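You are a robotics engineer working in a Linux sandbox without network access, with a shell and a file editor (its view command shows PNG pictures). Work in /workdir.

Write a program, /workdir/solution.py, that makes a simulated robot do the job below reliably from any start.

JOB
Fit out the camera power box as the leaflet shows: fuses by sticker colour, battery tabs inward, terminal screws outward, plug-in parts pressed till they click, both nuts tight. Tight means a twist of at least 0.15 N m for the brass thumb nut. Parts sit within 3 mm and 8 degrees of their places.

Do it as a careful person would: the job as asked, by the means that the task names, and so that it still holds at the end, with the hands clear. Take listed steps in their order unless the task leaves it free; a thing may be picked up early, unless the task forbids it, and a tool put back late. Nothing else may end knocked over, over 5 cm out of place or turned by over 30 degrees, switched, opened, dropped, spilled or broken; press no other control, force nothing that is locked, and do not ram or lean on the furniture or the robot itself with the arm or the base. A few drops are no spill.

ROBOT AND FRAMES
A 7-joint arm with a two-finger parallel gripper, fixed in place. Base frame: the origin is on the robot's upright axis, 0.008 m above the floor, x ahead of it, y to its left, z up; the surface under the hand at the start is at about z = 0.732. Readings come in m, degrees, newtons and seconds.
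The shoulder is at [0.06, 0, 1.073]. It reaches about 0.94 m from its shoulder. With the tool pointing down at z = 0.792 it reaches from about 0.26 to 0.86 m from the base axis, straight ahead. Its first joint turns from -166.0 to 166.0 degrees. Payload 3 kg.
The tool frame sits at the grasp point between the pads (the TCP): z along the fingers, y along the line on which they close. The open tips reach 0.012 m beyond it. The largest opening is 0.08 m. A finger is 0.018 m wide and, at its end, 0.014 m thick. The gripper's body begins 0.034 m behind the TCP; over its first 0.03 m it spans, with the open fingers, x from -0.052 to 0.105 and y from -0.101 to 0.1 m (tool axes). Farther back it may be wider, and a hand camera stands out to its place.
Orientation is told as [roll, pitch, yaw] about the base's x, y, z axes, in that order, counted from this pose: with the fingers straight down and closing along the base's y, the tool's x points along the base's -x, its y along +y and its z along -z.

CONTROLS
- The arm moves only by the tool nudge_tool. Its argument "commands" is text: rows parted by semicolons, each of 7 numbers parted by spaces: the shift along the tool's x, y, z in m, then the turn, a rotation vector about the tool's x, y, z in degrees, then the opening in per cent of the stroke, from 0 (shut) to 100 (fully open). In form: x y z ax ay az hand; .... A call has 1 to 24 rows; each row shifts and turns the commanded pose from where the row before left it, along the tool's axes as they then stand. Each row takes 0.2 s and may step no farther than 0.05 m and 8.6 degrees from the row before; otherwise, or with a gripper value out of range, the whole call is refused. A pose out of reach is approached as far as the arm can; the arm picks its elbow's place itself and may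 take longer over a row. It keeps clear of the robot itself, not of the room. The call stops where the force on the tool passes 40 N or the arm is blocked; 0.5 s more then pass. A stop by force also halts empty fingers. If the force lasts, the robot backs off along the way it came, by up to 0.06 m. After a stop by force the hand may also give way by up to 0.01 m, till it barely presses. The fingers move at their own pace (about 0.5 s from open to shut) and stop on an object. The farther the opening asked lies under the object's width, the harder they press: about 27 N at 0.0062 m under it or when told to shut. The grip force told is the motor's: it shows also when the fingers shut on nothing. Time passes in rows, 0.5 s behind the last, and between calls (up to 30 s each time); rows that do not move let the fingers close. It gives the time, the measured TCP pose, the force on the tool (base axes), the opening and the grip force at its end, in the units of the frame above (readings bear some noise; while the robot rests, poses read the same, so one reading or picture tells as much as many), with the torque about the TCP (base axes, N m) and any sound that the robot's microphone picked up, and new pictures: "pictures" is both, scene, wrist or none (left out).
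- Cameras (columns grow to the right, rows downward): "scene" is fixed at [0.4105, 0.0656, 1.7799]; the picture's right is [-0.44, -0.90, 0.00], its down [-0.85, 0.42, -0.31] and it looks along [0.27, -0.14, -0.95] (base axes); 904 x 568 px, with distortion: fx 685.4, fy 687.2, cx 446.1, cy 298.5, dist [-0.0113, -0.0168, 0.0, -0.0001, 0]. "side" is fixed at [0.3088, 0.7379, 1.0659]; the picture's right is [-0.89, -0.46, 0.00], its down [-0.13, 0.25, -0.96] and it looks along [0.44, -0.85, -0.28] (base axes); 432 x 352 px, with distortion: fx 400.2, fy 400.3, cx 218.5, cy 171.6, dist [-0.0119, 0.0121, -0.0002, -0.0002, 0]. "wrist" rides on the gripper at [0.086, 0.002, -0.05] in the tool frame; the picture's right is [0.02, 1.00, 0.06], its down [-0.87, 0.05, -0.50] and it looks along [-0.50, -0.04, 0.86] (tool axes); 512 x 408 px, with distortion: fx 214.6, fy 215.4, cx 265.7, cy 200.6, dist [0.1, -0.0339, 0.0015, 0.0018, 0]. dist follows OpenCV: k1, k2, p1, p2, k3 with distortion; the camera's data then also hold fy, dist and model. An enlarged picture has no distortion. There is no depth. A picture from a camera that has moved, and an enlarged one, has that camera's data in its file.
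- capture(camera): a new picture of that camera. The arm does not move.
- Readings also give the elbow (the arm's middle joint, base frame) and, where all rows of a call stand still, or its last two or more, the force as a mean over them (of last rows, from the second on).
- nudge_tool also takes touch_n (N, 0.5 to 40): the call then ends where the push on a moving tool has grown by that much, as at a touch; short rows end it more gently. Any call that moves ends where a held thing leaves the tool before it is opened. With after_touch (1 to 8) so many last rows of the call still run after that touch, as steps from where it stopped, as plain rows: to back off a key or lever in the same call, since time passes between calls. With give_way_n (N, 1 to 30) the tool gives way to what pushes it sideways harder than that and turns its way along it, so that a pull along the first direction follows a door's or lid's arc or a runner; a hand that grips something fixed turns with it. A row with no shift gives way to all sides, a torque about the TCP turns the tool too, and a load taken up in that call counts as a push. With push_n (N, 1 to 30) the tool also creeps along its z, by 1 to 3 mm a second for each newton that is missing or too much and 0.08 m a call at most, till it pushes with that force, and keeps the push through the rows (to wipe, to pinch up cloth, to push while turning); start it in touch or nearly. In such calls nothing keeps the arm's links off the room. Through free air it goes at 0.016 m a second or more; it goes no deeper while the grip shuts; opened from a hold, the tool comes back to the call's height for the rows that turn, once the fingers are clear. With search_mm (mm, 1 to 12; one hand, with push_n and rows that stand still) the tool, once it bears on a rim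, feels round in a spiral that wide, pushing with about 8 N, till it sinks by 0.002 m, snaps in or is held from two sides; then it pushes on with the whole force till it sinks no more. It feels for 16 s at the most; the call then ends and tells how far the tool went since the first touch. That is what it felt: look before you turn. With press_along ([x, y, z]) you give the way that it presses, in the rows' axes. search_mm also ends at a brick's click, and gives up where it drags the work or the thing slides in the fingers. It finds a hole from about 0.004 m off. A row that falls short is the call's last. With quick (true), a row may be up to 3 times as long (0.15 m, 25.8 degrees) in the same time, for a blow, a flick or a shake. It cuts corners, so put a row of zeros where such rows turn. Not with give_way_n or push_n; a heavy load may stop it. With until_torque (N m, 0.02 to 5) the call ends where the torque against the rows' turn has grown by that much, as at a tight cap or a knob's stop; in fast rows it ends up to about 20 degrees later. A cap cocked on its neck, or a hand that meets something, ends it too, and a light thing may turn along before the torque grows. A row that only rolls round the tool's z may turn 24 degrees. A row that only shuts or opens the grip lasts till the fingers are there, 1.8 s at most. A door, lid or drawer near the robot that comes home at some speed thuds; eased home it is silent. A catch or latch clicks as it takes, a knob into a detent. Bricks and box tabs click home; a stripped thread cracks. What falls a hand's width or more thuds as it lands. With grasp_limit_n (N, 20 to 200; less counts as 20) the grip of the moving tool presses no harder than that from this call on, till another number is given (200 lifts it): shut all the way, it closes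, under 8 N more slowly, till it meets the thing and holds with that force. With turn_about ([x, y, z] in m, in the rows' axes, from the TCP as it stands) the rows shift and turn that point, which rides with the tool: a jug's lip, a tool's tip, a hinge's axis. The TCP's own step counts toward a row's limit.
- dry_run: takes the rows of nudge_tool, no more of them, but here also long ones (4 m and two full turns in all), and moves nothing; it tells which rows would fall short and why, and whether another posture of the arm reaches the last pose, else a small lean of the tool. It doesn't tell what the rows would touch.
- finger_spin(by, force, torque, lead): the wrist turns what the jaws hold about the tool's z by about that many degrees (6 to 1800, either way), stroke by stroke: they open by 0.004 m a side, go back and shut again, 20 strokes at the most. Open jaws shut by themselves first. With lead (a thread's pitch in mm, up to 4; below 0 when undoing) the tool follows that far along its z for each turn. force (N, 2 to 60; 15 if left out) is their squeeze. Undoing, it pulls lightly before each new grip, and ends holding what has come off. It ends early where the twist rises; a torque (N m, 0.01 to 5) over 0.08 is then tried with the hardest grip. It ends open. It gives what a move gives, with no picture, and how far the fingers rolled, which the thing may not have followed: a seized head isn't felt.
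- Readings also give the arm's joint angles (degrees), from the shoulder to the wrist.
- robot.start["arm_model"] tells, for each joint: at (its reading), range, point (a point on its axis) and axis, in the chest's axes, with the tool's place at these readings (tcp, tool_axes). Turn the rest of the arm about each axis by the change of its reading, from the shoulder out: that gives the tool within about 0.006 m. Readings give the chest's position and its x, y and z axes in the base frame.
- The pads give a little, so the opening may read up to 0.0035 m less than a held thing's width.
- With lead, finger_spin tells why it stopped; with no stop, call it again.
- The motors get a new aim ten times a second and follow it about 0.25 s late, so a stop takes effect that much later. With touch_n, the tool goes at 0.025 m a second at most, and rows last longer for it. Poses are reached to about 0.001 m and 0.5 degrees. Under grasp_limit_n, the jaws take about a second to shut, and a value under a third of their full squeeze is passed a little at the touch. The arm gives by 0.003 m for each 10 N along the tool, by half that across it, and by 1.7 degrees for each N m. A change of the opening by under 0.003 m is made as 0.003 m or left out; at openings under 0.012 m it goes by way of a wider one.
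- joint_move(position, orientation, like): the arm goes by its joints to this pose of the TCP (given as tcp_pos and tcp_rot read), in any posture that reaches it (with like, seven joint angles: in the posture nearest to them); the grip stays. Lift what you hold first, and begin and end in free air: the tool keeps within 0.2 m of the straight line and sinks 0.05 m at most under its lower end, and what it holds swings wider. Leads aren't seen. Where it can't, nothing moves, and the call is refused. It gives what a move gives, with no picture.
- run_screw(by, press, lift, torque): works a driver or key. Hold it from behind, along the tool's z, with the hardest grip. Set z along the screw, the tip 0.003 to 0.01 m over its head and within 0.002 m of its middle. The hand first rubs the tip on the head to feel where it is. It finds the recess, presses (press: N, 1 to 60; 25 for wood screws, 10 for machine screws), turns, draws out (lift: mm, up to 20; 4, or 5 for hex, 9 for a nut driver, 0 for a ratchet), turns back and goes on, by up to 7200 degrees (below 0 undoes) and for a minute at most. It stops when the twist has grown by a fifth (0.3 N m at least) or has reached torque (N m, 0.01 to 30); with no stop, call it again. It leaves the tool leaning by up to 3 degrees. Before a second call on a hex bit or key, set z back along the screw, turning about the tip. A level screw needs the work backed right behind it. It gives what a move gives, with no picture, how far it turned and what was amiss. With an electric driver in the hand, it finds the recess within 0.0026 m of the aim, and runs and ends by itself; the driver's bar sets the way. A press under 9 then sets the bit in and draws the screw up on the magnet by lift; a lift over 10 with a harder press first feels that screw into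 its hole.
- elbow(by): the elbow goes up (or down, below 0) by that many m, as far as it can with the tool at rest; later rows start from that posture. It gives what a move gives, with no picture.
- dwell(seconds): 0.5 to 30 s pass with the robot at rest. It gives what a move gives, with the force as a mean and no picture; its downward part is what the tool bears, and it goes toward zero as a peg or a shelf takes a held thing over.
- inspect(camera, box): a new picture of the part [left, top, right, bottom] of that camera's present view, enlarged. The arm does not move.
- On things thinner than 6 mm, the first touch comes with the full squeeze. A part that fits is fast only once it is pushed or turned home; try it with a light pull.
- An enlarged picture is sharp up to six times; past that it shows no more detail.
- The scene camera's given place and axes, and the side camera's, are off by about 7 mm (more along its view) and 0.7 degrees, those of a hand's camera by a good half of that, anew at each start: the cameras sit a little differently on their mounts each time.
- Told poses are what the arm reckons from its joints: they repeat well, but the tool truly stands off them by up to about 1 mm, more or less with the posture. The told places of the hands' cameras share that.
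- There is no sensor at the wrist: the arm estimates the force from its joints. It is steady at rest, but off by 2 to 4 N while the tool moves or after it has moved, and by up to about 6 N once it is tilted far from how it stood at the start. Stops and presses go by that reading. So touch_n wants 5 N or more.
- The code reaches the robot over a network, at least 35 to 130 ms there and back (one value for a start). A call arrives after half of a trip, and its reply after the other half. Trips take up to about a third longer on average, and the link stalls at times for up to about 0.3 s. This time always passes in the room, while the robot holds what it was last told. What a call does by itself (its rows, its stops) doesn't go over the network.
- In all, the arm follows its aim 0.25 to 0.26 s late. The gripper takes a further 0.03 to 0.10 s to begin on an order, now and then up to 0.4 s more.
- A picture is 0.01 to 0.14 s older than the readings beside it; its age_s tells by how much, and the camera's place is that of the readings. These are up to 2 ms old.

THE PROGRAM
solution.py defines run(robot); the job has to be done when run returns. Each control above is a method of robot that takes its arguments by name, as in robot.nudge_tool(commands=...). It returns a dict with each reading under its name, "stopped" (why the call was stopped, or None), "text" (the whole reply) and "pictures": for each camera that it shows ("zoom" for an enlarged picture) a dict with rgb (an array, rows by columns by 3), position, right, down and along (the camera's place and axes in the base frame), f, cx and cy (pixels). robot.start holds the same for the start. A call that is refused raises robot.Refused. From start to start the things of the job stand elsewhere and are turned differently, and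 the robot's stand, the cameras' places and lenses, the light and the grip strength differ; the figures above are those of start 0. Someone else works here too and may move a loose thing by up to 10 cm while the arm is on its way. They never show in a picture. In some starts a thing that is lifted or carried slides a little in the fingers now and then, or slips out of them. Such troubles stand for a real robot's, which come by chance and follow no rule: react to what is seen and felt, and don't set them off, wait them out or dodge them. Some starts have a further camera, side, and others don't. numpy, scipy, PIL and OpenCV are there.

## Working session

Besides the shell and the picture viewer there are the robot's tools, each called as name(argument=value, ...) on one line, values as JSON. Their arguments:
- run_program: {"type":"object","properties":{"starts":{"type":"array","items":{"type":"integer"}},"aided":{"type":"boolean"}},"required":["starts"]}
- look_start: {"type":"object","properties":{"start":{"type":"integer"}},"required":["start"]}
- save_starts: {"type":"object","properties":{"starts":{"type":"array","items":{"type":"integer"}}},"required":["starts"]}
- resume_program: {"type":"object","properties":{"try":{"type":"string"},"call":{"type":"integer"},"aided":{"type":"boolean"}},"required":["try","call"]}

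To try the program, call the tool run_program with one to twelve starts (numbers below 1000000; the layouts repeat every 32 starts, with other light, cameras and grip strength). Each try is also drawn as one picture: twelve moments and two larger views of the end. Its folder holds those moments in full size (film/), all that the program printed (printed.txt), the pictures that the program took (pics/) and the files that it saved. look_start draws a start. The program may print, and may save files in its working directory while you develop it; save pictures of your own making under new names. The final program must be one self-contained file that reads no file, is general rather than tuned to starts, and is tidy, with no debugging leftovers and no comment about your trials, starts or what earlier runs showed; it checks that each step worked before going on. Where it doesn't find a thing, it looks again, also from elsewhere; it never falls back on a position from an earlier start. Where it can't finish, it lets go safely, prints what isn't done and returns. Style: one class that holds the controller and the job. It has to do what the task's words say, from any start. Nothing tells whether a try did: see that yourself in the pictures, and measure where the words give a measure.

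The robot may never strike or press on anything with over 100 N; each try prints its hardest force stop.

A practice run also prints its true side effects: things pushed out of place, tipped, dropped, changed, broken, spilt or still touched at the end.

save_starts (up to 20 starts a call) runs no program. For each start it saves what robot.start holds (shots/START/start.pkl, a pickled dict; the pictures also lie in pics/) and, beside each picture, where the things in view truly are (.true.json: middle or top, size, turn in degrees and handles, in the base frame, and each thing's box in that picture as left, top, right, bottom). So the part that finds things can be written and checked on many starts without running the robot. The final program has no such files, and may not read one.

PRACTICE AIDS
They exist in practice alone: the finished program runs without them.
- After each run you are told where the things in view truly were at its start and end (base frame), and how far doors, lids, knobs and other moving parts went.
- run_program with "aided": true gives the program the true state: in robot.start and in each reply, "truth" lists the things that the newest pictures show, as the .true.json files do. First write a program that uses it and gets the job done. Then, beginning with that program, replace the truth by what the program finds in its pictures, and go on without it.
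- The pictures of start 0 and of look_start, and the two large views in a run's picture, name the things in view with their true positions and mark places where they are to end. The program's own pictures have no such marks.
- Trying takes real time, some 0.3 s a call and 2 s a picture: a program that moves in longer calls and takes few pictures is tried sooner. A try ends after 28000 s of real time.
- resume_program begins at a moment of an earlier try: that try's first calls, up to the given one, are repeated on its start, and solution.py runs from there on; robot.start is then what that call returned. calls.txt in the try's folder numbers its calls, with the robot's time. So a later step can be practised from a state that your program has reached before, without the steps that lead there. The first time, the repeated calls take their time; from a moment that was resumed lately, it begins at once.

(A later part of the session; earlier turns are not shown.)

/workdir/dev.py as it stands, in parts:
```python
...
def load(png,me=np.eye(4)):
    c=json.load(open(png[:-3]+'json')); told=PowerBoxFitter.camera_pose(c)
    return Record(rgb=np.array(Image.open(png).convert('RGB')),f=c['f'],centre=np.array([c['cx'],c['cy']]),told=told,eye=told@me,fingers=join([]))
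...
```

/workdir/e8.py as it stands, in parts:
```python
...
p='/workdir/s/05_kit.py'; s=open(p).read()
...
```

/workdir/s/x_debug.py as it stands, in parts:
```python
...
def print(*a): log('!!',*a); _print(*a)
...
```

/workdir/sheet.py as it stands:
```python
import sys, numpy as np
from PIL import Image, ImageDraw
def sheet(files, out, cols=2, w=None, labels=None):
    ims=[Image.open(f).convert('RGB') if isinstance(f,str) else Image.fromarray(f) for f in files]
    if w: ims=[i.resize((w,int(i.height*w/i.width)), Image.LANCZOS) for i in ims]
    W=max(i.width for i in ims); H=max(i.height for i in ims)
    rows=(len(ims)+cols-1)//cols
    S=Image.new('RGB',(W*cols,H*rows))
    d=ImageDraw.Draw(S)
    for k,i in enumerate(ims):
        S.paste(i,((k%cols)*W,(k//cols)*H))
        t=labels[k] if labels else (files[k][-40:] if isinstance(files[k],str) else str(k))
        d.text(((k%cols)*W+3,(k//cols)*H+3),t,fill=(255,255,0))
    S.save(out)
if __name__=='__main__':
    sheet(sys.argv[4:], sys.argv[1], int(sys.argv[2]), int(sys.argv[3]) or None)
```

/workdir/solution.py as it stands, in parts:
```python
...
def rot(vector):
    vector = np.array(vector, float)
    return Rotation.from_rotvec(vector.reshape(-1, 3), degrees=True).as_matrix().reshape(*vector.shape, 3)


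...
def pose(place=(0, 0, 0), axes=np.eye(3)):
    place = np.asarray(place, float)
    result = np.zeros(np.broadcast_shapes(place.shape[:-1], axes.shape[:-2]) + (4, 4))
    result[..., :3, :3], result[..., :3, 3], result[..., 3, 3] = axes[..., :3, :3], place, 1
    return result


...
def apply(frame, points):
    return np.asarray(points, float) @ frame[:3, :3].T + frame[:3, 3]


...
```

```bash
cd /workdir && sed -n 1130,1440p solution.py
```

```text
            return False
        if part.kind.large and edge_support([view], part.frame[None], part.kind.edges, [self.obstacles()]) < 0.3:
            return True
        return seen.mean() < 0.25

    def search(self, near):
        """Sweep the work area, starting near a point, till all parts are accounted for."""
        for attempt, spots in enumerate((SURVEY, SURVEY + OUTSKIRTS, SURVEY)):
            tried = []
            for spot in sorted((self.in_box(x, y, MAT) for x, y in spots), key=lambda spot: norm(spot - near)):
                if attempt and not self.missing():
                    return
                for view in self.look_at(spot, 320, 520, (0,), attempt):
                    for part in [part for part in self.loose_parts() if self.has_gone(view, part)]:
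                        self.forget(part)
                        self.study(part.frame[:3, 3], [part.kind], 0, [part.frame])
                    while self.follow_trace(view, tried, attempt):
                        pass

    def follow_trace(self, view, tried, attempt):
        """Study the next place that the picture points to; returns whether there was one."""
        for point, kinds in self.traces(view, attempt):
            group, radius = ('large', 35) if kinds[0].large else (kinds[0].colour, 10)
            if not any(group == other and norm(point - place) < radius for place, other in tried):
                if not self.study(point, kinds, attempt):
                    tried.append((point, group))
                return True
        return False

    def look_again(self, part, attempts=(0, 1)):
        """The part as it lies now."""
        self.forget(part)
        for attempt in attempts:
            found = self.study(part.frame[:3, 3], [part.kind], attempt, [part.frame])
            if found:
                found.set_out = part.set_out
                return found
        raise RuntimeError(f'the {part.kind.name} is no longer where it was')

    # -------------------------------------------------------------------------- planning a move

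    def grip_attitudes(self, part, askew):
        """Tool axes that close on two opposite faces, or askew to them, each with the faces' normal and a cost."""
        up, normals = upmost(part.frame), []
        blades = part.frame[:3, 2] * (part.kind.shape == 'fuse')
        for axis in (part.frame @ part.kind.alike)[:, :3, :3].swapaxes(1, 2).reshape(-1, 3):
            new = all(abs(axis @ other) < 0.99 for other in normals)
            if new and abs(axis @ up) < 0.05 and (askew or abs(axis @ blades) < 0.5):
                normals += [axis, -axis]
        yaws = (0,) if part.kind.shape == 'nut' else (0, 15, -15, 25, -25, 33, -33, 44)
        rolls = (0, 8, -8, 13, -13) + (() if part.kind.large and self.on_mat(part) else (18, -18, 25, -25))
        if askew:
            skews, tilts = list(itertools.product(yaws, rolls))[1:], (-34, -26, -14, 0, 14, 28, 40, 50)
        else:
            skews, tilts = [(0, 0)], (-40, -36, -32, -24, -16, -8, 0, 8, 16, 24, 35, 45, 48, 50, 52, 55, 58)
        for normal, (yaw, roll), tilt in itertools.product(normals, skews, tilts):
            axes = np.column_stack([np.cross(normal, -up), normal, -up]) @ rot(Z * yaw) @ rot(X * roll) @ rot(Y * tilt)
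            if axes[2, 2] < -0.5 and part.kind.half @ np.abs(normal @ part.frame[:3, :3]) < 35:
                yield axes, normal, 0.004 * abs(tilt) + 0.006 * abs(yaw) + 0.02 * abs(roll) + 0.4 * abs(normal @ blades)

    def grips(self, part, askew):
        """Ways to take the part with enough of the pads on it, each with the pose in which the pads then hold it."""
        kind, up, middle = part.kind, upmost(part.frame), part.frame[:3, 3]
        hull = kind.hull.clip((-12, -99, -99), (12, 99, 99)) if kind.large else kind.hull
        hull = apply(part.frame, hull) - middle
        top, height = (hull @ up).max(), np.ptp(hull @ up)
        depths = np.array([*(height - np.array([0.7, 1.4, 2.4])), 5, 6, 7, 9, 11, 14, 19, 25, 31, 37, 43])
        depths = depths[(depths > 2) & (depths < min(50 if askew else 20, height - 0.6 + 30 * norm(up[:2])))]
        shares = np.array([0, 0.25, -0.25, 0.5, -0.5, 0.8, -0.8, 1.2, -1.2])[:7 if kind.large else 3 if askew else 9]
        rows = [np.zeros(0, GRIP)]
        for axes, normal, cost in self.grip_attitudes(part, askew):
            closing, sideways, lengthwise = axes[:, 1], unit(np.cross(up, axes[:, 1])), np.cross(up, normal)
            width, inward = np.ptp(hull @ closing), np.cross(closing, sideways)
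            inward *= -np.sign(inward @ up)
            centring = closing * ((hull @ closing).max() - width / 2)
            if kind.large:
                width = (np.ptp(hull @ normal) + 24 * norm(np.cross(normal, closing))) / (normal @ closing)
            if width > 76:
                continue
            pad = PAD @ axes.T
            over_tip = pad @ up - (corners(hand_blocks(width + 4)[:2]) @ axes.T @ up).min()
            sunk = over_tip < np.maximum(depths, over_tip.min() + 1)[:, None]
            slides = shares[:, None] * lengthwise * (kind.half @ np.abs(lengthwise @ part.frame[:3, :3]))
            deep = (top - depths + over_tip[0] - pad[0] @ up) / (inward @ up)
            places = deep[:, None] * inward - (sunk @ pad @ sideways / sunk.sum(1))[:, None] * sideways
            places = (places[:, None] + slides).reshape(-1, 3)
            across = kind.half @ np.abs(normal @ part.frame[:3, :3])
            on_part = (np.abs((places[:, None] + pad) @ part.frame[:3, :3]) < kind.half).all(-1)
            on_part &= (places[:, None] + pad) @ up + across * abs(closing @ up) < top
            area = on_part.mean(1) * 17.5 * 19
            lever = np.abs((places + on_part @ pad / np.maximum(on_part.sum(1), 1)[:, None]) @ lengthwise)
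            face = min(300, 4 * kind.half.prod() / across)
            merit = np.sqrt(np.minimum(area / face, 0.8)) - 0.025 * lever - cost
            tools = pose(places + middle + centring, axes)
            holds = pose(axes=rot(swing(normal @ axes, Y))) @ inv(tools) @ part.frame
            merit -= 0.4 * ~reachable(tools)
            firm = (area > 0.17 * face) & (lever < (3.5 if kind.shape == 'nut' else np.inf))
            good = np.flatnonzero(firm & reachable(tools, FULL_STRETCH - (1 if askew else 6)))
            rows.append(np.array([(tools[i], holds[i], width, width, lever[i], merit[i]) for i in good], GRIP))
        return np.concatenate(rows)

    def mishaps_at(self, tools):
        """How often something has gone wrong near each of these tool poses, or on the way down to it."""
        apart = np.abs(tools[:, None] - np.reshape(self.mishaps, (-1, 4, 4)))
        return np.sum((norm(apart[..., :2, 3]) < 20) & (apart[..., :3, :3] < 0.3).all((2, 3)), 1)

    def room_for(self, tools, widths, obstacles):
        """For each tool pose, a merit for the room around the hand (-inf without any) and the opening to use."""
        hands = np.repeat(join([hand_blocks(3.4), hand_blocks(8.4)[:4], hand_blocks(13)[:4]])[None], len(tools), 0)
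        hands[:, :, 1, 3] += np.sign(hands[:, :, 1, 3]) * widths[:, None] / 2
        spare = clearance(moved(tools, hands), obstacles, 6.0) - (MARGINS + 2 * MARGINS[:4])
        roomy = (spare[:, 9:13] > 0).all(1) * (1 + (spare[:, 13:] > 0).all(1))
        mishaps = self.mishaps_at(tools)
        merit = 0.11 * roomy + 0.1 * spare[:, :2].min(1, initial=2) + 0.05 * spare[:, 2:7].min(1, initial=3)
        merit += 0.05 * np.minimum(spare[:, 8], 3) - 0.5 * mishaps
        opening = widths + np.array([3.6, 5.0, 8.5])[np.minimum(roomy, 2 - mishaps % 2)]
        return np.where((spare[:, :9] > 0).all(1), merit, -np.inf), np.minimum(opening, 80)

    @staticmethod
    def turns_needed(kind, frame):
        """How many quarter turns between the fingers it takes to get the part upright."""
        up = max((variant[2, :3] for variant in frame @ kind.alike), key=lambda axis: axis[2])
        if abs(up[2]) > 0.7:
            return 0 if up[2] > 0 else 2
        return 1 if np.ptp(kind.hull @ unit(np.cross(up, Z))) < 71 else 2

    def free_spots(self, part, parking):
        """Two places on the bare table in front of the mat, with room to work on the part or only to park it."""
        near, pull, spacing = (self.in_box(300, -180, TABLE), 1, 50) if parking else (part.frame[:3, 3], 0.1, 140)
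        rows = np.array([[-180], [-210], [-240]]) - 30 * part.kind.large
        spots = self.in_box(np.arange(-330, 400, 30), rows, TABLE).reshape(-1, 3)
        cost = pull * norm(spots - near) + np.abs(norm((spots - SHOULDER)[:, :2]) - 530)
        for other in self.loose_parts([part]):
            cost += 5 * np.maximum(0, spacing + other.kind.half.max() - norm(spots - other.frame[:3, 3]))
        first = spots[cost.argmin()]
        return [first, spots[(cost + 1000 * (norm(spots - first) < 100)).argmin()]]

    def table_places(self, kind, spots, turns, tips=(0,)):
        """Steady poses on the table from which that many turns are still to go.

        A lying part is best taken again when its top points 60 degrees to one side of the robot.
        """
        places = []
        for (rank, spot), yaw in itertools.product(enumerate(spots), (0, 30, 60)):
            for axes in rot(Z * (bearing(spot - SHOULDER) + yaw)) @ CUBE_TURNS:
                on_edge = kind.shape in ('fuse', 'strap') and np.ptp(kind.hull @ axes[2]) > 9
                if self.turns_needed(kind, pose(axes=axes)) == turns and not on_edge:
                    merit = -abs(axes[:, 2] @ unit((spot - SHOULDER) * (1, 1, 0)) + 0.5) - 0.2 * rank
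                    for tipped in (rot(axis * tip) @ axes for tip in tips for axis in axes.T[:3 if tip else 1]):
                        places.append((pose(spot - Z * (kind.hull @ tipped[2]).min(), tipped), merit))
        return places

    def holder_places(self, kind):
        """Poses of a fuse that stands in a holder, upright or leaning a little."""
        foot, holders = pose(Z * kind.half[2]), SOCKETS['fuse holder'] if kind.shape == 'fuse' else []
        rims = [self.mat @ pose(np.array([x, y, rim]) * self.scale) for x, y, _, _, rim in holders]
        return [(rim @ pose(axes=rot(Z * yaw) @ rot(X * lean)) @ foot, -0.02 * abs(lean))
                for rim in rims for yaw in (90, -90) for lean in (0, 4, -4, 8, -8)]

    def best_pair(self, grips, places, obstacles):
        """The best of these grips on a part and of these places for it, or None if none go together."""
        best, in_part = None, inv(grips['hold'])
        for place, merit in sorted(places, key=lambda entry: -entry[1]) if len(grips) else ():
            tools = place @ in_part
            merits = grips['merit'] + merit - 0.004 * angle(tools[:, :3, 2], -Z)
            chosen = np.flatnonzero((tools[:, 2, 2] < -0.5) & (merits + 0.7 > (best.merit if best else -np.inf)))
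            chosen = chosen[reachable(tools[chosen])]
            if len(chosen):
                room, openings = self.room_for(tools[chosen], grips['width'][chosen], obstacles)
                room += merits[chosen] - 0.0002 * np.abs(heading(tools[chosen])[1] - heading(grips['tool'][chosen])[1])
                if room.max() > (best.merit if best else -np.inf):
                    top = room.argmax()
                    best = Record(index=chosen[top], place=place, merit=room[top], release=openings[top])
        return best

    @staticmethod
    def under(part, obstacles):
        """The obstacles with the ground no higher than the part, which tells best how high it lies."""
        obstacles, ground = obstacles.copy(), obstacles[:, :2, 4].min(1) > 40
        obstacles[ground, 2, 3] += np.clip(clearance(part.blocks, obstacles[ground]).min(), -2, 0)
        return obstacles

    def free_grips(self, part, askew, obstacles):
        """The grips for which the hand has room."""
        grips = self.grips(part, askew)
        for batch in np.array_split(grips, len(grips) // 2000 + 1):
            room, batch['opening'] = self.room_for(batch['tool'], batch['width'], obstacles)
            room[clearance(moved(batch['tool'], hand_blocks(0)[4:]), part.blocks).min(1, initial=9) < 1] = -np.inf
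            batch['merit'] += room
        return grips[(grips['merit'] > -np.inf) & (self.mishaps_at(grips['tool']) < 2)]

    def way_out(self, part, obstacles):
        """Level motions that slide a hemmed-in part, bit by bit, to where the fingers have room round it."""
        middle = part.frame[:3, 3]
        foot = np.append(middle[:2], apply(part.frame, part.kind.hull)[:, 2].min())
        raised = obstacles[bounds(obstacles)[1][2] > foot[2] + 2.5]
        grid = np.stack(np.mgrid[-120:121:3, -120:121:3, -90:91:15], -1)
        motions = pose(middle + grid * (1, 1, 0), rot(grid[0, 0] * Z)) @ pose(-middle)
        start = tuple(np.array(grid.shape[:3]) // 2)
        room = clearance(moved(motions, part.blocks), raised, 6.0).min(-1)
        feet = moved(pose(foot + grid[:, :, :1] * (1, 1, 0)), block(0, 0, 1, 1, 0, 1))
        borne = clearance(feet, obstacles)[..., 0] < 2.5
        cost = 4 * np.exp(-room.clip(-5) / 1.5) + 10 * ~ndimage.minimum_filter(borne, 5)
        cost[(room < min(room[start], 0) - 1) | ~borne] = np.inf
        level = levelled(part.frame)
        lying = Record(kind=part.kind, frame=pose(foot - Z * (part.kind.hull @ level[2, :3]).min(), level))
        final, free, grips = np.full(cost.shape, np.inf), borne & (room > 3), self.grips(lying, False)
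        for axis in range(3):
            alike = grips[np.abs(grips['hold'][:, 1, axis]) > 0.9]
            for grip in alike[np.argsort(alike['merit'])[-1:]]:
                tools = motions[free] @ grip['tool']
                spare = clearance(moved(tools, hand_blocks(grip['width'])[:6]), raised, 8.0).min(1, initial=8)
                penalty = 4 * (8 - spare) + 50 * self.mishaps_at(tools) + 50 * (norm(tools[:, :2, 3]) > 830)
                final[free] = np.minimum(final[free], np.where(spare > 2.5, penalty, np.inf))
        return motions[cheapest_way(cost, final, start)]

    def plan_drag(self, part, obstacles, openings):
        """A drag under the end of a rubber pad that takes the part as far as it can on its way out, or None."""
        motions, hull = self.way_out(part, obstacles), apply(part.frame, part.kind.hull)
        top = hull[:, 2].max()
        crown = pose(np.append(hull[hull[:, 2] > top - 3, :2].mean(0), top - 1), spins(24) @ DOWN)
        offsets = np.array(list(itertools.product((0, -4, 4, -8, 8), (0, -2, 2, -4, 4, -6, 6), [-12])))
        drags = []
        for opening in openings:
            tools = (crown[:, None] @ pose(offsets + Y * (opening / 2 + (opening > SHUT)))).reshape(-1, 4, 4)
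            merit = -np.tile(norm(offsets * (0.4, 0.8, 0)), 24) - 0.5 * np.sqrt(opening) - 20 * self.mishaps_at(tools)
            spare = np.where(merit > -40, 4.0, 0)
            for count, motion in enumerate(motions):
                ends = motion @ tools[spare > 0]
                room = (clearance(moved(ends, hand_blocks(opening)), obstacles, 8.0) - MARGINS).min(1, initial=4)
                spare[spare > 0] = np.minimum(spare[spare > 0], room * reachable(ends))
                if count and spare.max() > 0:
                    best = np.argmax(np.where(spare > 0, merit + spare, -np.inf))
                    drags.append(Record(goal='drag', tool=tools[best], path=motions[:count + 1] @ tools[best],
                                        hold=inv(tools[best]) @ part.frame, place=motion @ part.frame, opening=opening,
                                        merit=merit[best] + spare[best] + count))
        return max(drags, key=lambda drag: drag.merit, default=None)

    @staticmethod
    def fit_to_install(kind, grips):
        """Whether each grip holds the part from above, by its middle and by the faces that its seat leaves free."""
        straight = np.abs(grips['hold'][:, 2, 2]) > (0.999 if kind.shape == 'nut' else 0.98)
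        faces = np.abs(grips['hold'][:, 1, :3]) @ {'terminal': X, 'fuse': Y}.get(kind.shape, X + Y) > 0.9
        return straight & faces & (grips['lever'] < (0.3 * kind.half[0] if kind.large else 1.5))

    def is_threaded(self, part):
        """Whether the part is a nut on a stud, which would take the box along if it were lifted."""
        offsets = [(part.frame - step.seat)[:3, 3] for step in self.steps if step.kind.shape == 'nut']
        return part.kind.shape == 'nut' and norm(offsets).min() < 8

    def plan(self, part, step=None, ignore=()):
        """The move that brings the part nearest to its seat: into it, upright, or to a free spot of the table."""
        kind, obstacles = part.kind, join([self.obstacles([part, *ignore]), self.keep_out])
        if self.is_threaded(part):
            return None
        spots = self.free_spots(part, step is None)
        in_the_way = join(other.blocks for other in self.loose_parts([part, *ignore]))
        rests = [('table', self.table_places(kind, spots, turns)) for turns in range(3)]
        tips = (55, -55, 64, -64) if kind.shape in ('fuse', 'strap') else (12, -12, 22, -22)
        tipped = ('table', self.table_places(kind, spots[:1], int(kind.shape != 'strap'), tips))
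        for askew, openings in ((False, [SHUT]), (True, [22.0, 45.0, 80.0])):
            grips = self.free_grips(part, askew, self.under(part, obstacles))
            stages = [rests[self.turns_needed(kind, part.frame)]]
            if step and not askew:
                seats = [(seat, 0) for seat in step.seat @ kind.alike]
                stages = [('seat', seats), ('holder', self.holder_places(kind))]
            stages += [*rests[:2], tipped, rests[2]]
            for goal, places in stages:
                usable = self.fit_to_install(kind, grips) | (goal != 'seat')
                places = [entry for entry in places if clearance(moved(entry[0], kind.blocks), in_the_way).min() > 0.5]
                move = self.best_pair(grips[usable], places, obstacles)
                if move:
                    grip = grips[usable][move.index]
                    return Record(goal=goal, askew=askew, place=move.place, release=move.release,
                                  **dict(zip(GRIP.names, grip)))
            drag = None if kind.large else self.plan_drag(part, self.under(part, obstacles), openings)
            if drag:
                return drag
        return None

    # -------------------------------------------------------------------------- handling

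    def lose_hold(self):
        name, self.held = self.held.kind.name, None
        raise RuntimeError(f'the {name} slipped out of the fingers')

    def pick(self, part, move):
        closing = move.tool[:3, 1]
        upward = unit(Z - closing * closing[2])
        depth = corners(part.blocks)[:, 2].max() - corners(moved(move.tool, hand_blocks(move.opening)[:2]))[:, 2].min()
        self.rise()
        self.opening = move.opening
        self.line_up(shifted(move.tool, upward * (depth + 3)), 0.08 * (move.opening - move.width))
        if all(self.creep(move.tool) > 1.5 for _ in range(2)):
            self.mishaps.append(move.tool)
            raise RuntimeError(f'the fingers did not get round the {part.kind.name}')
        short = (inv(self.tool) @ move.tool)[:3, 3] * (1, 0, 1)
        self.set_fingers(0, gently=move.askew)
        width = np.ptp(part.kind.hull @ move.hold[1, :3])
        if self.gap < 2 or not move.askew and abs(self.gap + 1 - width) > 2.5:
            self.mishaps.append(move.tool)
            raise RuntimeError(f'the fingers did not take the {part.kind.name}')
        self.forget(part)
        self.held = Record(kind=part.kind, frame=shifted(move.hold, short))
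        self.move(shifted(self.aim, 6 * Z), 3)
        if move.askew:
            self.move(shifted(self.aim, 10 * Z), 5)
            self.set_fingers(0)

    def drag(self, part, move):
        """Slide the part along under the finger tips; returns it as it is seen afterwards."""
```

```bash
cd /workdir && grep -n "except (RuntimeError" s/*.py; sed -i 's/except (RuntimeError, self.robot.Refused) as trouble/except (RuntimeError, ValueError, self.robot.Refused) as trouble/' s/80_job.py && ./mk final && grep -n "except " solution.py; python -m pyflakes solution.py 2>&1 | head; ls shots | head -60 | tr '\n' ' '; ls shots/$(ls shots | head -1) shots/$(ls shots | head -1)/pics; ls *.png | head -30
```

```text
s/80_job.py:180:            except (RuntimeError, self.robot.Refused) as trouble:
s/80_job.py:206:            except (RuntimeError, self.robot.Refused) as trouble:
1819 solution.py
1773:            except (RuntimeError, ValueError, self.robot.Refused) as trouble:
1799:            except (RuntimeError, ValueError, self.robot.Refused) as trouble:
python3.13: No module named pyflakes
0 1 10 11 12 13 14 15 2 3 32 33 34 35 36 37 38 39 4 40 41 42 43 44 45 46 47 5 6 7 8 9 shots/0:
pics
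start.pkl

shots/0/pics:
000_scene.json
000_scene.png
000_scene.true.json
000_side.json
000_side.png
000_side.true.json
000_wrist.json
000_wrist.png
000_wrist.true.json
t.png
t2.png
```

```bash
cd /workdir && cat > q_leaf.py <<'E'
from dev import *
ims=[];labs=[]
for s in range(16):
    for cam in ('scene',):
        t=json.load(open(f'shots/{s}/pics/000_{cam}.true.json'))
        things=t if isinstance(t,list) else t.get('things',t)
        if s==0: print(str(things)[:900])
        for th in (things if isinstance(things,list) else things.values()):
            if 'leaflet' in str(th.get('name','')).lower() or 'instruction' in str(th.get('name','')).lower():
                b=[v for k,v in th.items() if 'box' in k][0]
                im=Image.open(f'shots/{s}/pics/000_{cam}.png').convert('RGB').crop([int(v) for v in b])
                ims.append(np.array(im.resize((460,380),Image.LANCZOS))); labs.append(str(s))
print(len(ims))
if ims: sheet(ims,'t.png',4,460,labs)
E
python q_leaf.py
```

```text
[{'name': 'stand-by battery', 'centre': [0.741, -0.416, 0.766], 'size': [0.094, 0.042, 0.05], 'yaw': 170.0, 'tilt': 0, 'foot_top_z': [0.741, 0.792], 'box': [600, 162, 649, 231]}, {'name': 'battery strap', 'centre': [0.628, -0.403, 0.753], 'size': [0.139, 0.019, 0.008], 'yaw': 87.0, 'tilt': 0, 'foot_top_z': [0.749, 0.757], 'box': [609, 240, 691, 282]}, {'name': 'orange fuse', 'centre': [0.733, 0.228, 0.744], 'size': [0.005, 0.018, 0.018], 'yaw': -131.0, 'tilt': 88, 'foot_top_z': [0.741, 0.746], 'box': [254, 361, 269, 374]}, {'name': 'terminal block', 'centre': [0.54, 0.314, 0.739], 'size': [0.015, 0.014, 0.022], 'yaw': 101.0, 'tilt': 90, 'foot_top_z': [0.732, 0.746], 'box': [244, 501, 262, 520]}, {'name': 'purple fuse', 'centre': [0.777, 0.293, 0.741], 'size': [0.005, 0.018, 0.018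], 'yaw': 87.0, 'tilt': 125, 'foot_top_z': [0.732, 0.751], 'box': [207, 353, 218, 369]}, {'name': 'terminal bl
0
```

```bash
cd /workdir && cat > q_leaf.py <<'E'
from dev import *
ims=[];labs=[]
for r in sorted(glob.glob('runs/063_*'))+sorted(glob.glob('runs/059_*'))[:6]:
    fs=sorted(glob.glob(r+'/pics/*_zoom.png'),key=lambda p:int(p.split('/')[-1].split('_')[0]))
    if fs:
        ims.append(np.array(Image.open(fs[0]).convert('RGB').rotate(180))); labs.append(r[5:])
print(len(ims), ims[0].shape)
sheet(ims,'t.png',4,470,labs)
E
python q_leaf.py
```

```text
16 (410, 512, 3)
```

View /workdir/t.png

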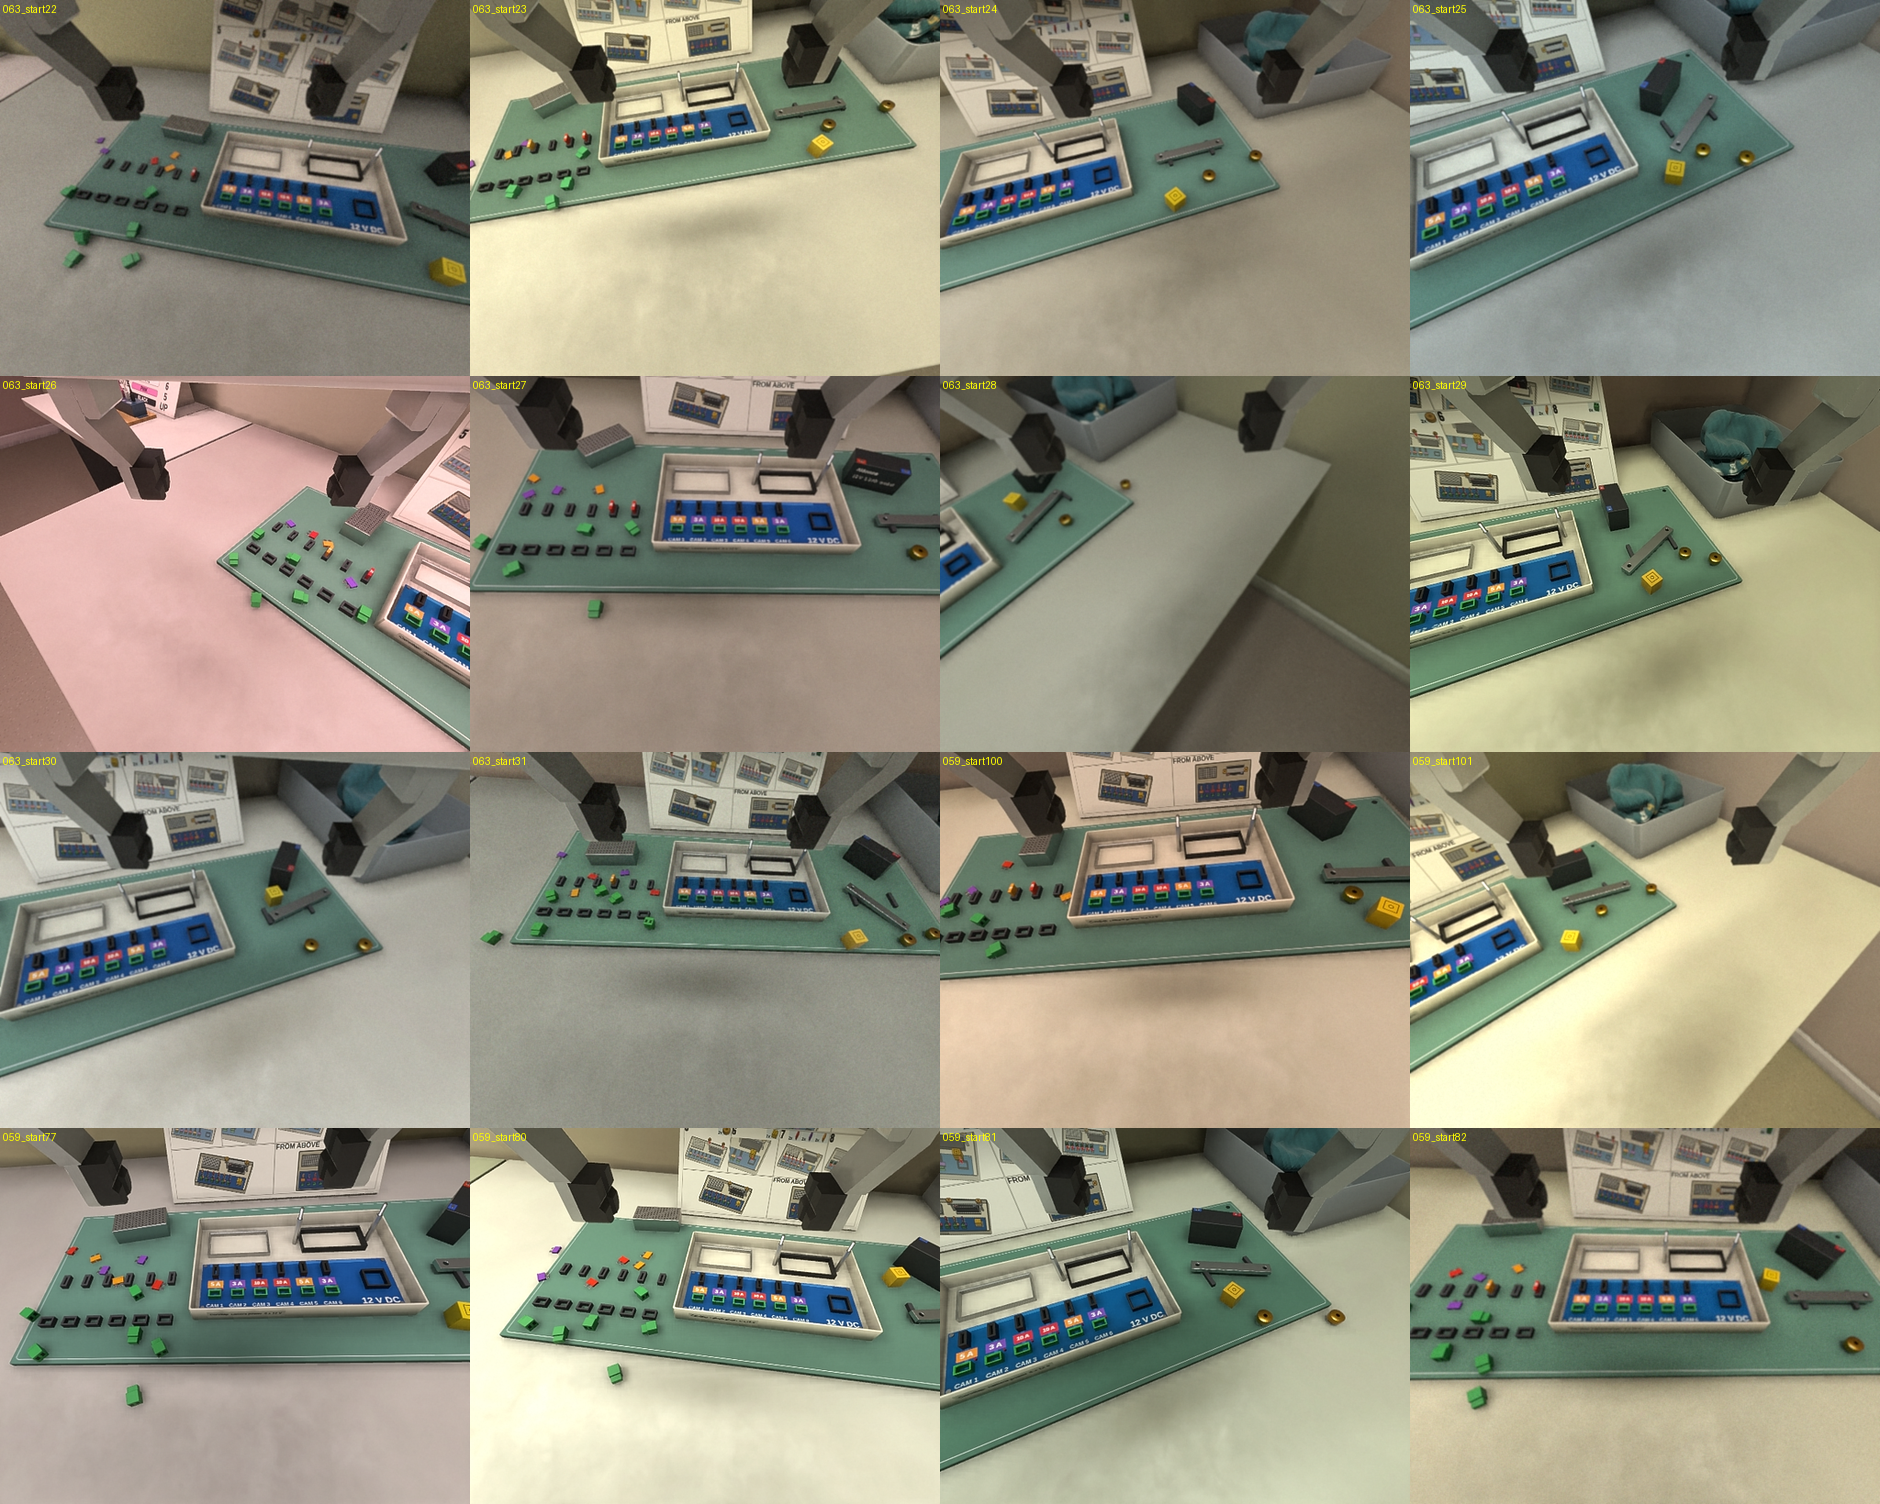

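```bash
cd /workdir && ls runs | awk -F_ '{print $1}' | uniq -c | awk '{printf "%s:%s ",$2,$1}'; echo; cat s/x_gather.py | head -40; python - <<'E'
import json
t=json.load(open('shots/0/pics/000_scene.true.json'))
print([(x['name'],x['centre'],x.get('yaw')) for x in t if 'fuse' not in x['name'] and 'terminal' not in x['name']])
E
ls runs/063_start22 runs/063_start22/film; ls runs/063_start22/pics | head -8; ls runs/001_*/pics | head -30
```

```text
002:1 003:1 004:1 005:1 006:1 007:1 008:1 009:1 011:2 012:1 013:12 014:2 015:1 016:2 017:1 018:1 019:1 020:1 021:12 022:1 023:1 024:8 025:8 026:1 027:1 028:1 029:1 030:1 031:1 032:1 033:1 034:1 035:8 036:2 037:6 038:1 039:1 040:1 041:1 042:1 043:4 044:1 045:1 046:1 047:1 048:8 049:12 050:1 051:1 052:1 053:1 054:1 055:1 056:1 057:1 058:1 059:12 060:1 061:1 062:1 063:10 064:1 065:1 066:1 067:1 068:12 

import pickle, time
np.set_printoptions(precision=2, suppress=True, linewidth=200)
_log=open('log.txt','w')
def log(*a): print(*a,file=_log,flush=True)
class Spy:
    def __init__(s,r): s.r=r; s.start=r.start; s.Refused=r.Refused; s.truth={}; s.note(r.start)
    def note(s,d):
        for t in d.get('truth') or []: s.truth[t['name']+str(np.round(t['centre'][:2],2))]=t
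    def __getattr__(s,n):
        def f(**k):
            d=getattr(s.r,n)(**k); s.note(d); s.last=d; return d
        return f
def run(robot):
    t0=time.time(); r=Spy(robot); j=PowerBoxFitter(r)
    views,err,n=j.measure_box()
    log('box',j.box[:3,3],bearing(j.box[:3,0]),j.scale,j.mount_error[:3,3],rotvec(j.mount_error),err,n,time.time()-t0)
    for v in views: del v.tree
    D=dict(cal=views,box=j.box,scale=j.scale,me=j.mount_error,mount=j.mount,survey=[],looks=[],touch=[])
    yaw=bearing(j.box[:3,1])
    for x,y in ((310,80),(300,-90),(30,-150),(-260,-120),(-260,90)):
        P=j.in_box(x,y,-14); a=bearing(P-SHOULDER)
        for tilt in (0,-5,-10,-15,-20,-30):
            T=j.viewpoint(P,320,tool_axes(a,tilt),0,22-tilt/2)
            if reachable(T): break
        j.travel(T); D['survey'].append(j.photograph(P,520))
    def look(name,P,width,dist,t=None):
        a=bearing(P-SHOULDER)
        for tilt,fw in ((5,22),(0,25),(0,35),(-10,35),(-20,35),(-30,35)):
            T=np.array([j.viewpoint(P,dist-tilt*1.5+(fw-22)*1.5,tool_axes(a,tilt),s,fw) for s in (-18,18)])
            if reachable(T).all(): break
        else: log('unreach',name); return
        vs=[]
        for q in T:
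            j.travel(q); vs.append(j.photograph(P,width))
            if norm(j.tool[:3,3]-q[:3,3])>0.8: log('off',name,j.tool[:3,3]-q[:3,3])
        D['looks'].append(dict(name=name,views=vs,truth=t,P=P))
    for t in sorted(r.truth.values(),key=lambda t:-np.arctan2(t['centre'][1],t['centre'][0])):
        big=max(t['size'])>0.05
        if max(t['size'])<0.2: look(t['name'],np.array(t['centre'])*1000,220 if big else 80,200 if big else 165,t)
runs/063_start22:
calls.txt
film
film.png
pics
printed.txt
solution.py

runs/063_start22/film:
00_0s.png
01_56s.png
02_108s.png
03_173s.png
04_288s.png
05_443s.png
06_669s.png
07_965s.png
08_1200s.png
09_1483s.png
10_1829s.png
11_2239s.png
000_scene.json
000_scene.png
000_side.json
000_side.png
000_wrist.json
000_wrist.png
002_zoom.json
002_zoom.pngTraceback (most recent call last):
  File "<stdin>", line 3, in <module>
TypeError: string indices must be integers, not 'str'
ls: cannot access 'runs/001_*/pics': No such file or directory
```

```bash
cd /workdir && ls runs/068_start54 | head -20; head -5 runs/068_start54/log.txt; grep -n "pickle\|box" s/x_debug.py | head -20; ls runs/002_*/pics runs/003_*/pics | head -40
```

```text
0120_study.pkl
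0126_study.pkl
0130_study.pkl
0136_study.pkl
0144_study.pkl
0150_state.pkl
0178_state.pkl
0204_state.pkl
0214_study.pkl
0231_state.pkl
0260_state.pkl
0338_state.pkl
0374_state.pkl
0397_state.pkl
0434_state.pkl
0499_state.pkl
0558_state.pkl
0597_state.pkl
0638_state.pkl
0694_state.pkl
22   BOX [-0.14, 0.09] -0.03 0.80
22 search
29   study [-217.  149.    5.] supply 0.74 battery 0.00 strap 0.00 up [0.0, 0.0, 1.0]
34   study [-220.   72.   -8.] nut 0.00 relay 0.00 orange fuse 0.81 up [-0.0, 1.0, -0.0]
38   study [-216.   35.   -8.] nut 0.16 relay 0.00 orange fuse 0.68 up [0.0, -1.0, 0.0]
3:import pickle, time, re, traceback
23:    def b(j,p): return (apply(inv(j.box),p)/j.scale).round()
31:        pickle.dump(dict(views=vs,box=j.box,mat=j.mat,mat_home=j.mat_home,scale=j.scale,me=j.mount_error,mount=j.mount,lens=j.lens if not vs else None,cast=j.cast,tool=j.tool,aim=j.aim,gap=j.gap,opening=j.opening,truth=SPY.truth,done=[s.done for s in j.steps],flags=[(s.clicked,s.tight) for s in j.steps],home=j.home,hj=j.home_joints,stickers=[s.name for s in j.stickers],parts=[(p.kind.name,p.frame,p.fitted,p.set_out) for p in j.parts],**k),open('%04d_%s.pkl'%(SPY.n,tag),'wb'))
42:            if len(hints): x+=' moved %s %.0f'%((p.frame-hints[0])[:3,3]@j.box[:3,:3],norm(rotvec(inv(hints[0])@p.frame@p.kind.alike)).min())
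46:    def match_box(j,v,r,st):
47:        F,s=super().match_box(v,r,st); d=inv(j.box)@F; log('  BOX'+'2'*(r>4),d[:2,3].round(2).tolist(),rotvec(d)[2].round(2),'%.2f'%s); return F,s
63:        except RuntimeError: log('  gap %.1f for %.1f'%(j.gap,m.width),'short',(j.tool-m.tool)[:3,3]@j.box[:3,:3],j.force); j.dump('short',move=m); raise
65:        n=SPY.n; T=place@inv(j.held.frame); r=super().plug_in(step,place); log('  plug_in',r,step.clicked,'calls',SPY.n-n,(j.tool-T)[:3,3]@j.box[:3,:3],j.force); return r
67:        n=SPY.n; T=place@inv(j.held.frame); r=super().feel_in(place,entry,touch); log('  feel_in',r,'calls',SPY.n-n,(j.tool-T)[:3,3]@j.box[:3,:3],j.force); return r
89:    SPY=Spy(robot); D=pickle.load(open(f,'rb')); SPY.n=int(f.split('/')[-1][:4])
91:    j.box,j.scale,j.mount_error,j.mount,j.cast=D['box'],D['scale'],D['me'],D['mount'],D['cast']
93:    j.mat,j.mat_home=D.get('mat',j.box),D.get('mat_home',j.box); j.note_slide(np.eye(4),False); j.keep_out=moved(j.mat_home,scaled(keep_out_blocks(),j.scale))
runs/002_start0/pics:
000_scene.json
000_scene.png
000_side.json
000_side.png
000_wrist.json
000_wrist.png
001_zoom.json
001_zoom.png
002_zoom.json
002_zoom.png
003_zoom.json
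003_zoom.png
004_zoom.json
004_zoom.png
005_zoom.json
005_zoom.png
006_zoom.json
006_zoom.png
007_zoom.json
007_zoom.png
008_zoom.json
008_zoom.png
009_zoom.json
009_zoom.png

runs/003_start0/pics:
000_scene.json
000_scene.png
000_side.json
000_side.png
000_wrist.json
000_wrist.png
003_zoom.json
003_zoom.png
004_zoom.json
004_zoom.png
007_zoom.json
007_zoom.png
008_zoom.json
```

```bash
cd /workdir && cat > q_leaf.py <<'E'
from dev import *
import pickle
import solution as S
ims=[];labs=[];seen={}
for r in sorted(glob.glob('runs/0[3-6]*_start*'))[::-1]:
    n=int(r.split('start')[1])
    pk=sorted(glob.glob(r+'/*.pkl'))
    if not pk or not os.path.exists(r+'/pics/000_scene.png') if 'os' in globals() else not pk: continue
    if int(pk[0].split('/')[-1][:4])>200: continue
    try: D=pickle.load(open(pk[0],'rb'))
    except Exception as e: continue
    box=D.get('mat_home',D['box']); sc=D['scale']
    u,v=np.meshgrid(np.linspace(-220,220,440),np.linspace(330,0,330))
    P=S.apply(box,S.apply(S.pose((40,218,S.TABLE),S.rot(S.X*63)),np.stack([u,v,0*u],-1))*sc)
    for cam in ('scene','side'):
        try: c=json.load(open(r+f'/pics/000_{cam}.json'))
        except Exception: continue
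        im=np.array(Image.open(r+f'/pics/000_{cam}.png').convert('RGB'))
        L=(P-np.array(c['position'])*1000)@np.column_stack([c['right'],c['down'],c['along']])
        px=(L[...,:2]/L[...,2:]*c['f']+(c['cx'],c['cy'])).astype(np.float32)
        ins=((px>0)&(px<im.shape[1::-1])).all(-1).mean()
        area=cv2.contourArea(np.array([px[0,0],px[0,-1],px[-1,-1],px[-1,0]]))*ins**3
        if area>seen.get(n%32,(0,))[0]: seen[n%32]=(area,cv2.remap(im,px[...,0],px[...,1],cv2.INTER_CUBIC),f'{n} {cam}')
print(sorted(seen))
ks=sorted(seen,key=lambda k:-seen[k][0])[:20]
sheet([seen[k][1] for k in ks],'t.png',5,380,[seen[k][2] for k in ks])
E
python q_leaf.py
```

```text
[0, 1, 2, 3, 4, 5, 6, 7, 8, 9, 10, 11, 12, 13, 14, 15, 16, 17, 18, 19, 20, 21, 22, 23, 24, 25, 26, 27, 28, 29, 30, 31]
```

View /workdir/t.png

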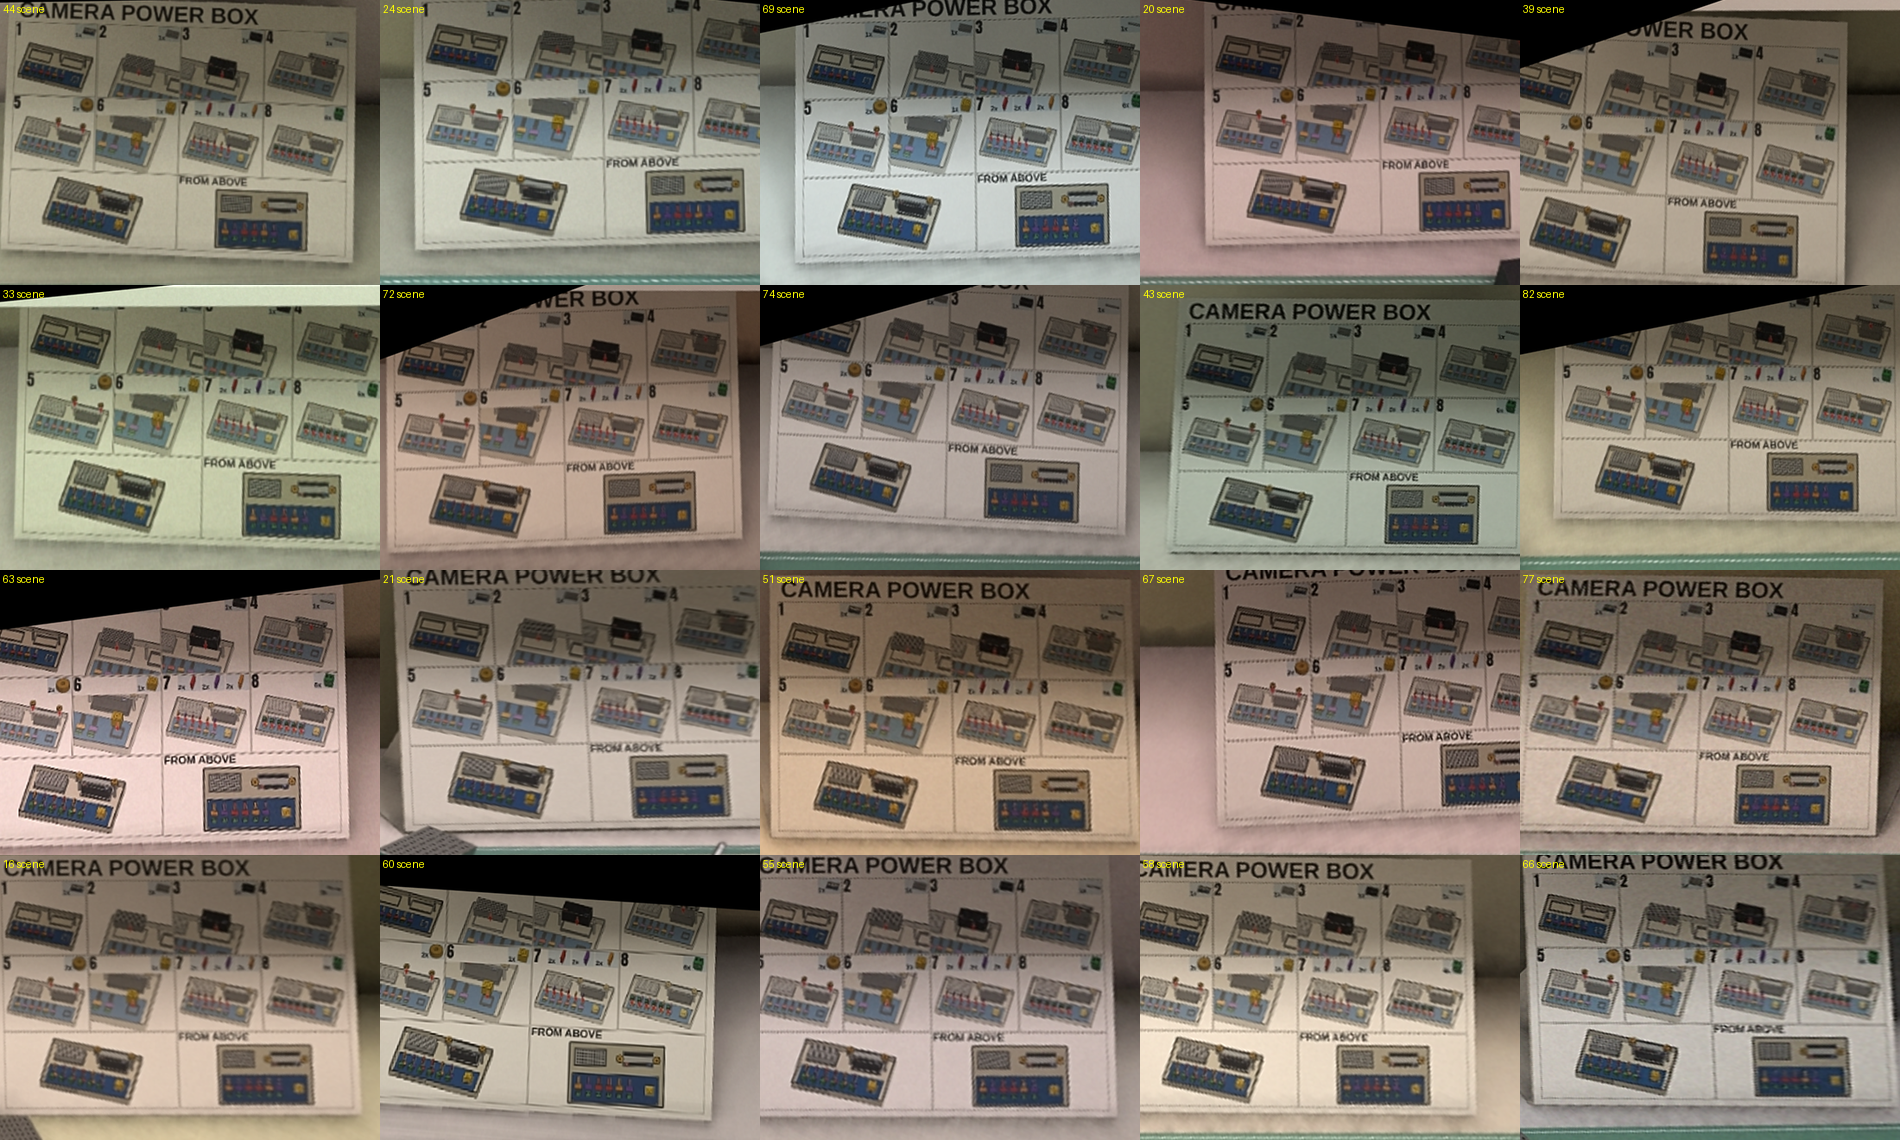

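run_program(starts=[104,105,106,107,108,109,110,111,112,113,114,115])

```text
start 104: the simulator could not run this start; take another

start 105: the simulator could not run this start; take another

start 106: the simulator could not run this start; take another

start 107: the simulator could not run this start; take another

start 108: the simulator could not run this start; take another

start 109: the simulator could not run this start; take another

start 110: the simulator could not run this start; take another

start 111: the simulator could not run this start; take another

start 112: the simulator could not run this start; take another

start 113: the simulator could not run this start; take another

start 114: the simulator could not run this start; take another

start 115: the simulator could not run this start; take another
```

```bash
cd /workdir; df -h . /tmp | cat; du -sh runs; ls runs | tail -5; free -g; python -c "import solution; print('imports', solution.run)"; ls -la solution.py
```

```text
Filesystem      Size  Used Avail Use% Mounted on
/dev/vda        252G   15G   68G  18% /
/dev/vda        252G   15G   68G  18% /
13G	runs
069_start111
069_start112
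069_start113
069_start114
069_start115
               total        used        free      shared  buff/cache   available
Mem:               3           0           2           0           0           3
Swap:              0           0           0
imports <function run at 0x7f7cf3897060>
-rw-r--r-- 1 agent agent 99787 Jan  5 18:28 solution.py
```

```bash
cd /workdir && for d in runs/069_*; do echo "$d: $(ls $d | tr '\n' ' ') pics $(ls $d/pics 2>/dev/null | wc -l) last $(ls $d/pics 2>/dev/null | sort -n | tail -1)"; done; ls -la --time-style=full-iso runs/069_start104 runs/069_start115; tail -n 3 runs/069_start104/*.txt
```

```text
runs/069_start104: pics printed.txt solution.py  pics 146 last 197_zoom.png
runs/069_start105: pics printed.txt solution.py  pics 162 last 239_zoom.png
runs/069_start106: pics printed.txt solution.py  pics 168 last 222_zoom.png
runs/069_start107: pics printed.txt solution.py  pics 138 last 187_zoom.png
runs/069_start108: pics printed.txt solution.py  pics 170 last 240_zoom.png
runs/069_start109: pics printed.txt solution.py  pics 136 last 195_zoom.png
runs/069_start110: pics printed.txt solution.py  pics 160 last 248_zoom.png
runs/069_start111: pics printed.txt solution.py  pics 152 last 220_zoom.png
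runs/069_start112: pics printed.txt solution.py  pics 150 last 199_zoom.png
runs/069_start113: pics printed.txt solution.py  pics 170 last 230_zoom.png
runs/069_start114: pics printed.txt solution.py  pics 156 last 227_zoom.png
runs/069_start115: pics printed.txt solution.py  pics 126 last 180_zoom.png
runs/069_start104:
total 124
drwxr-xr-x   4 agent agent  4096 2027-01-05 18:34:33.924398512 +0000 .
drwxr-xr-x 184 agent agent  4096 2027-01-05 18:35:04.528397138 +0000 ..
drwxr-xr-x   2 agent agent 12288 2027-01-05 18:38:50.795565084 +0000 .link
drwxr-xr-x   2 agent agent  4096 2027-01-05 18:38:50.138554534 +0000 pics
-rw-r--r--   1 agent agent     0 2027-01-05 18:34:33.886279089 +0000 printed.txt
-rw-r--r--   1 agent agent 99787 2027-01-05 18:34:33.571676196 +0000 solution.py

runs/069_start115:
total 124
drwxr-xr-x   4 agent agent  4096 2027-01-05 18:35:04.917049368 +0000 .
drwxr-xr-x 184 agent agent  4096 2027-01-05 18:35:04.528397138 +0000 ..
drwxr-xr-x   2 agent agent 12288 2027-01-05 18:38:51.057404768 +0000 .link
drwxr-xr-x   2 agent agent  4096 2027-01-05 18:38:51.028330645 +0000 pics
-rw-r--r--   1 agent agent     0 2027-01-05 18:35:04.843943621 +0000 printed.txt
-rw-r--r--   1 agent agent 99787 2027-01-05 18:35:04.538068653 +0000 solution.py
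```

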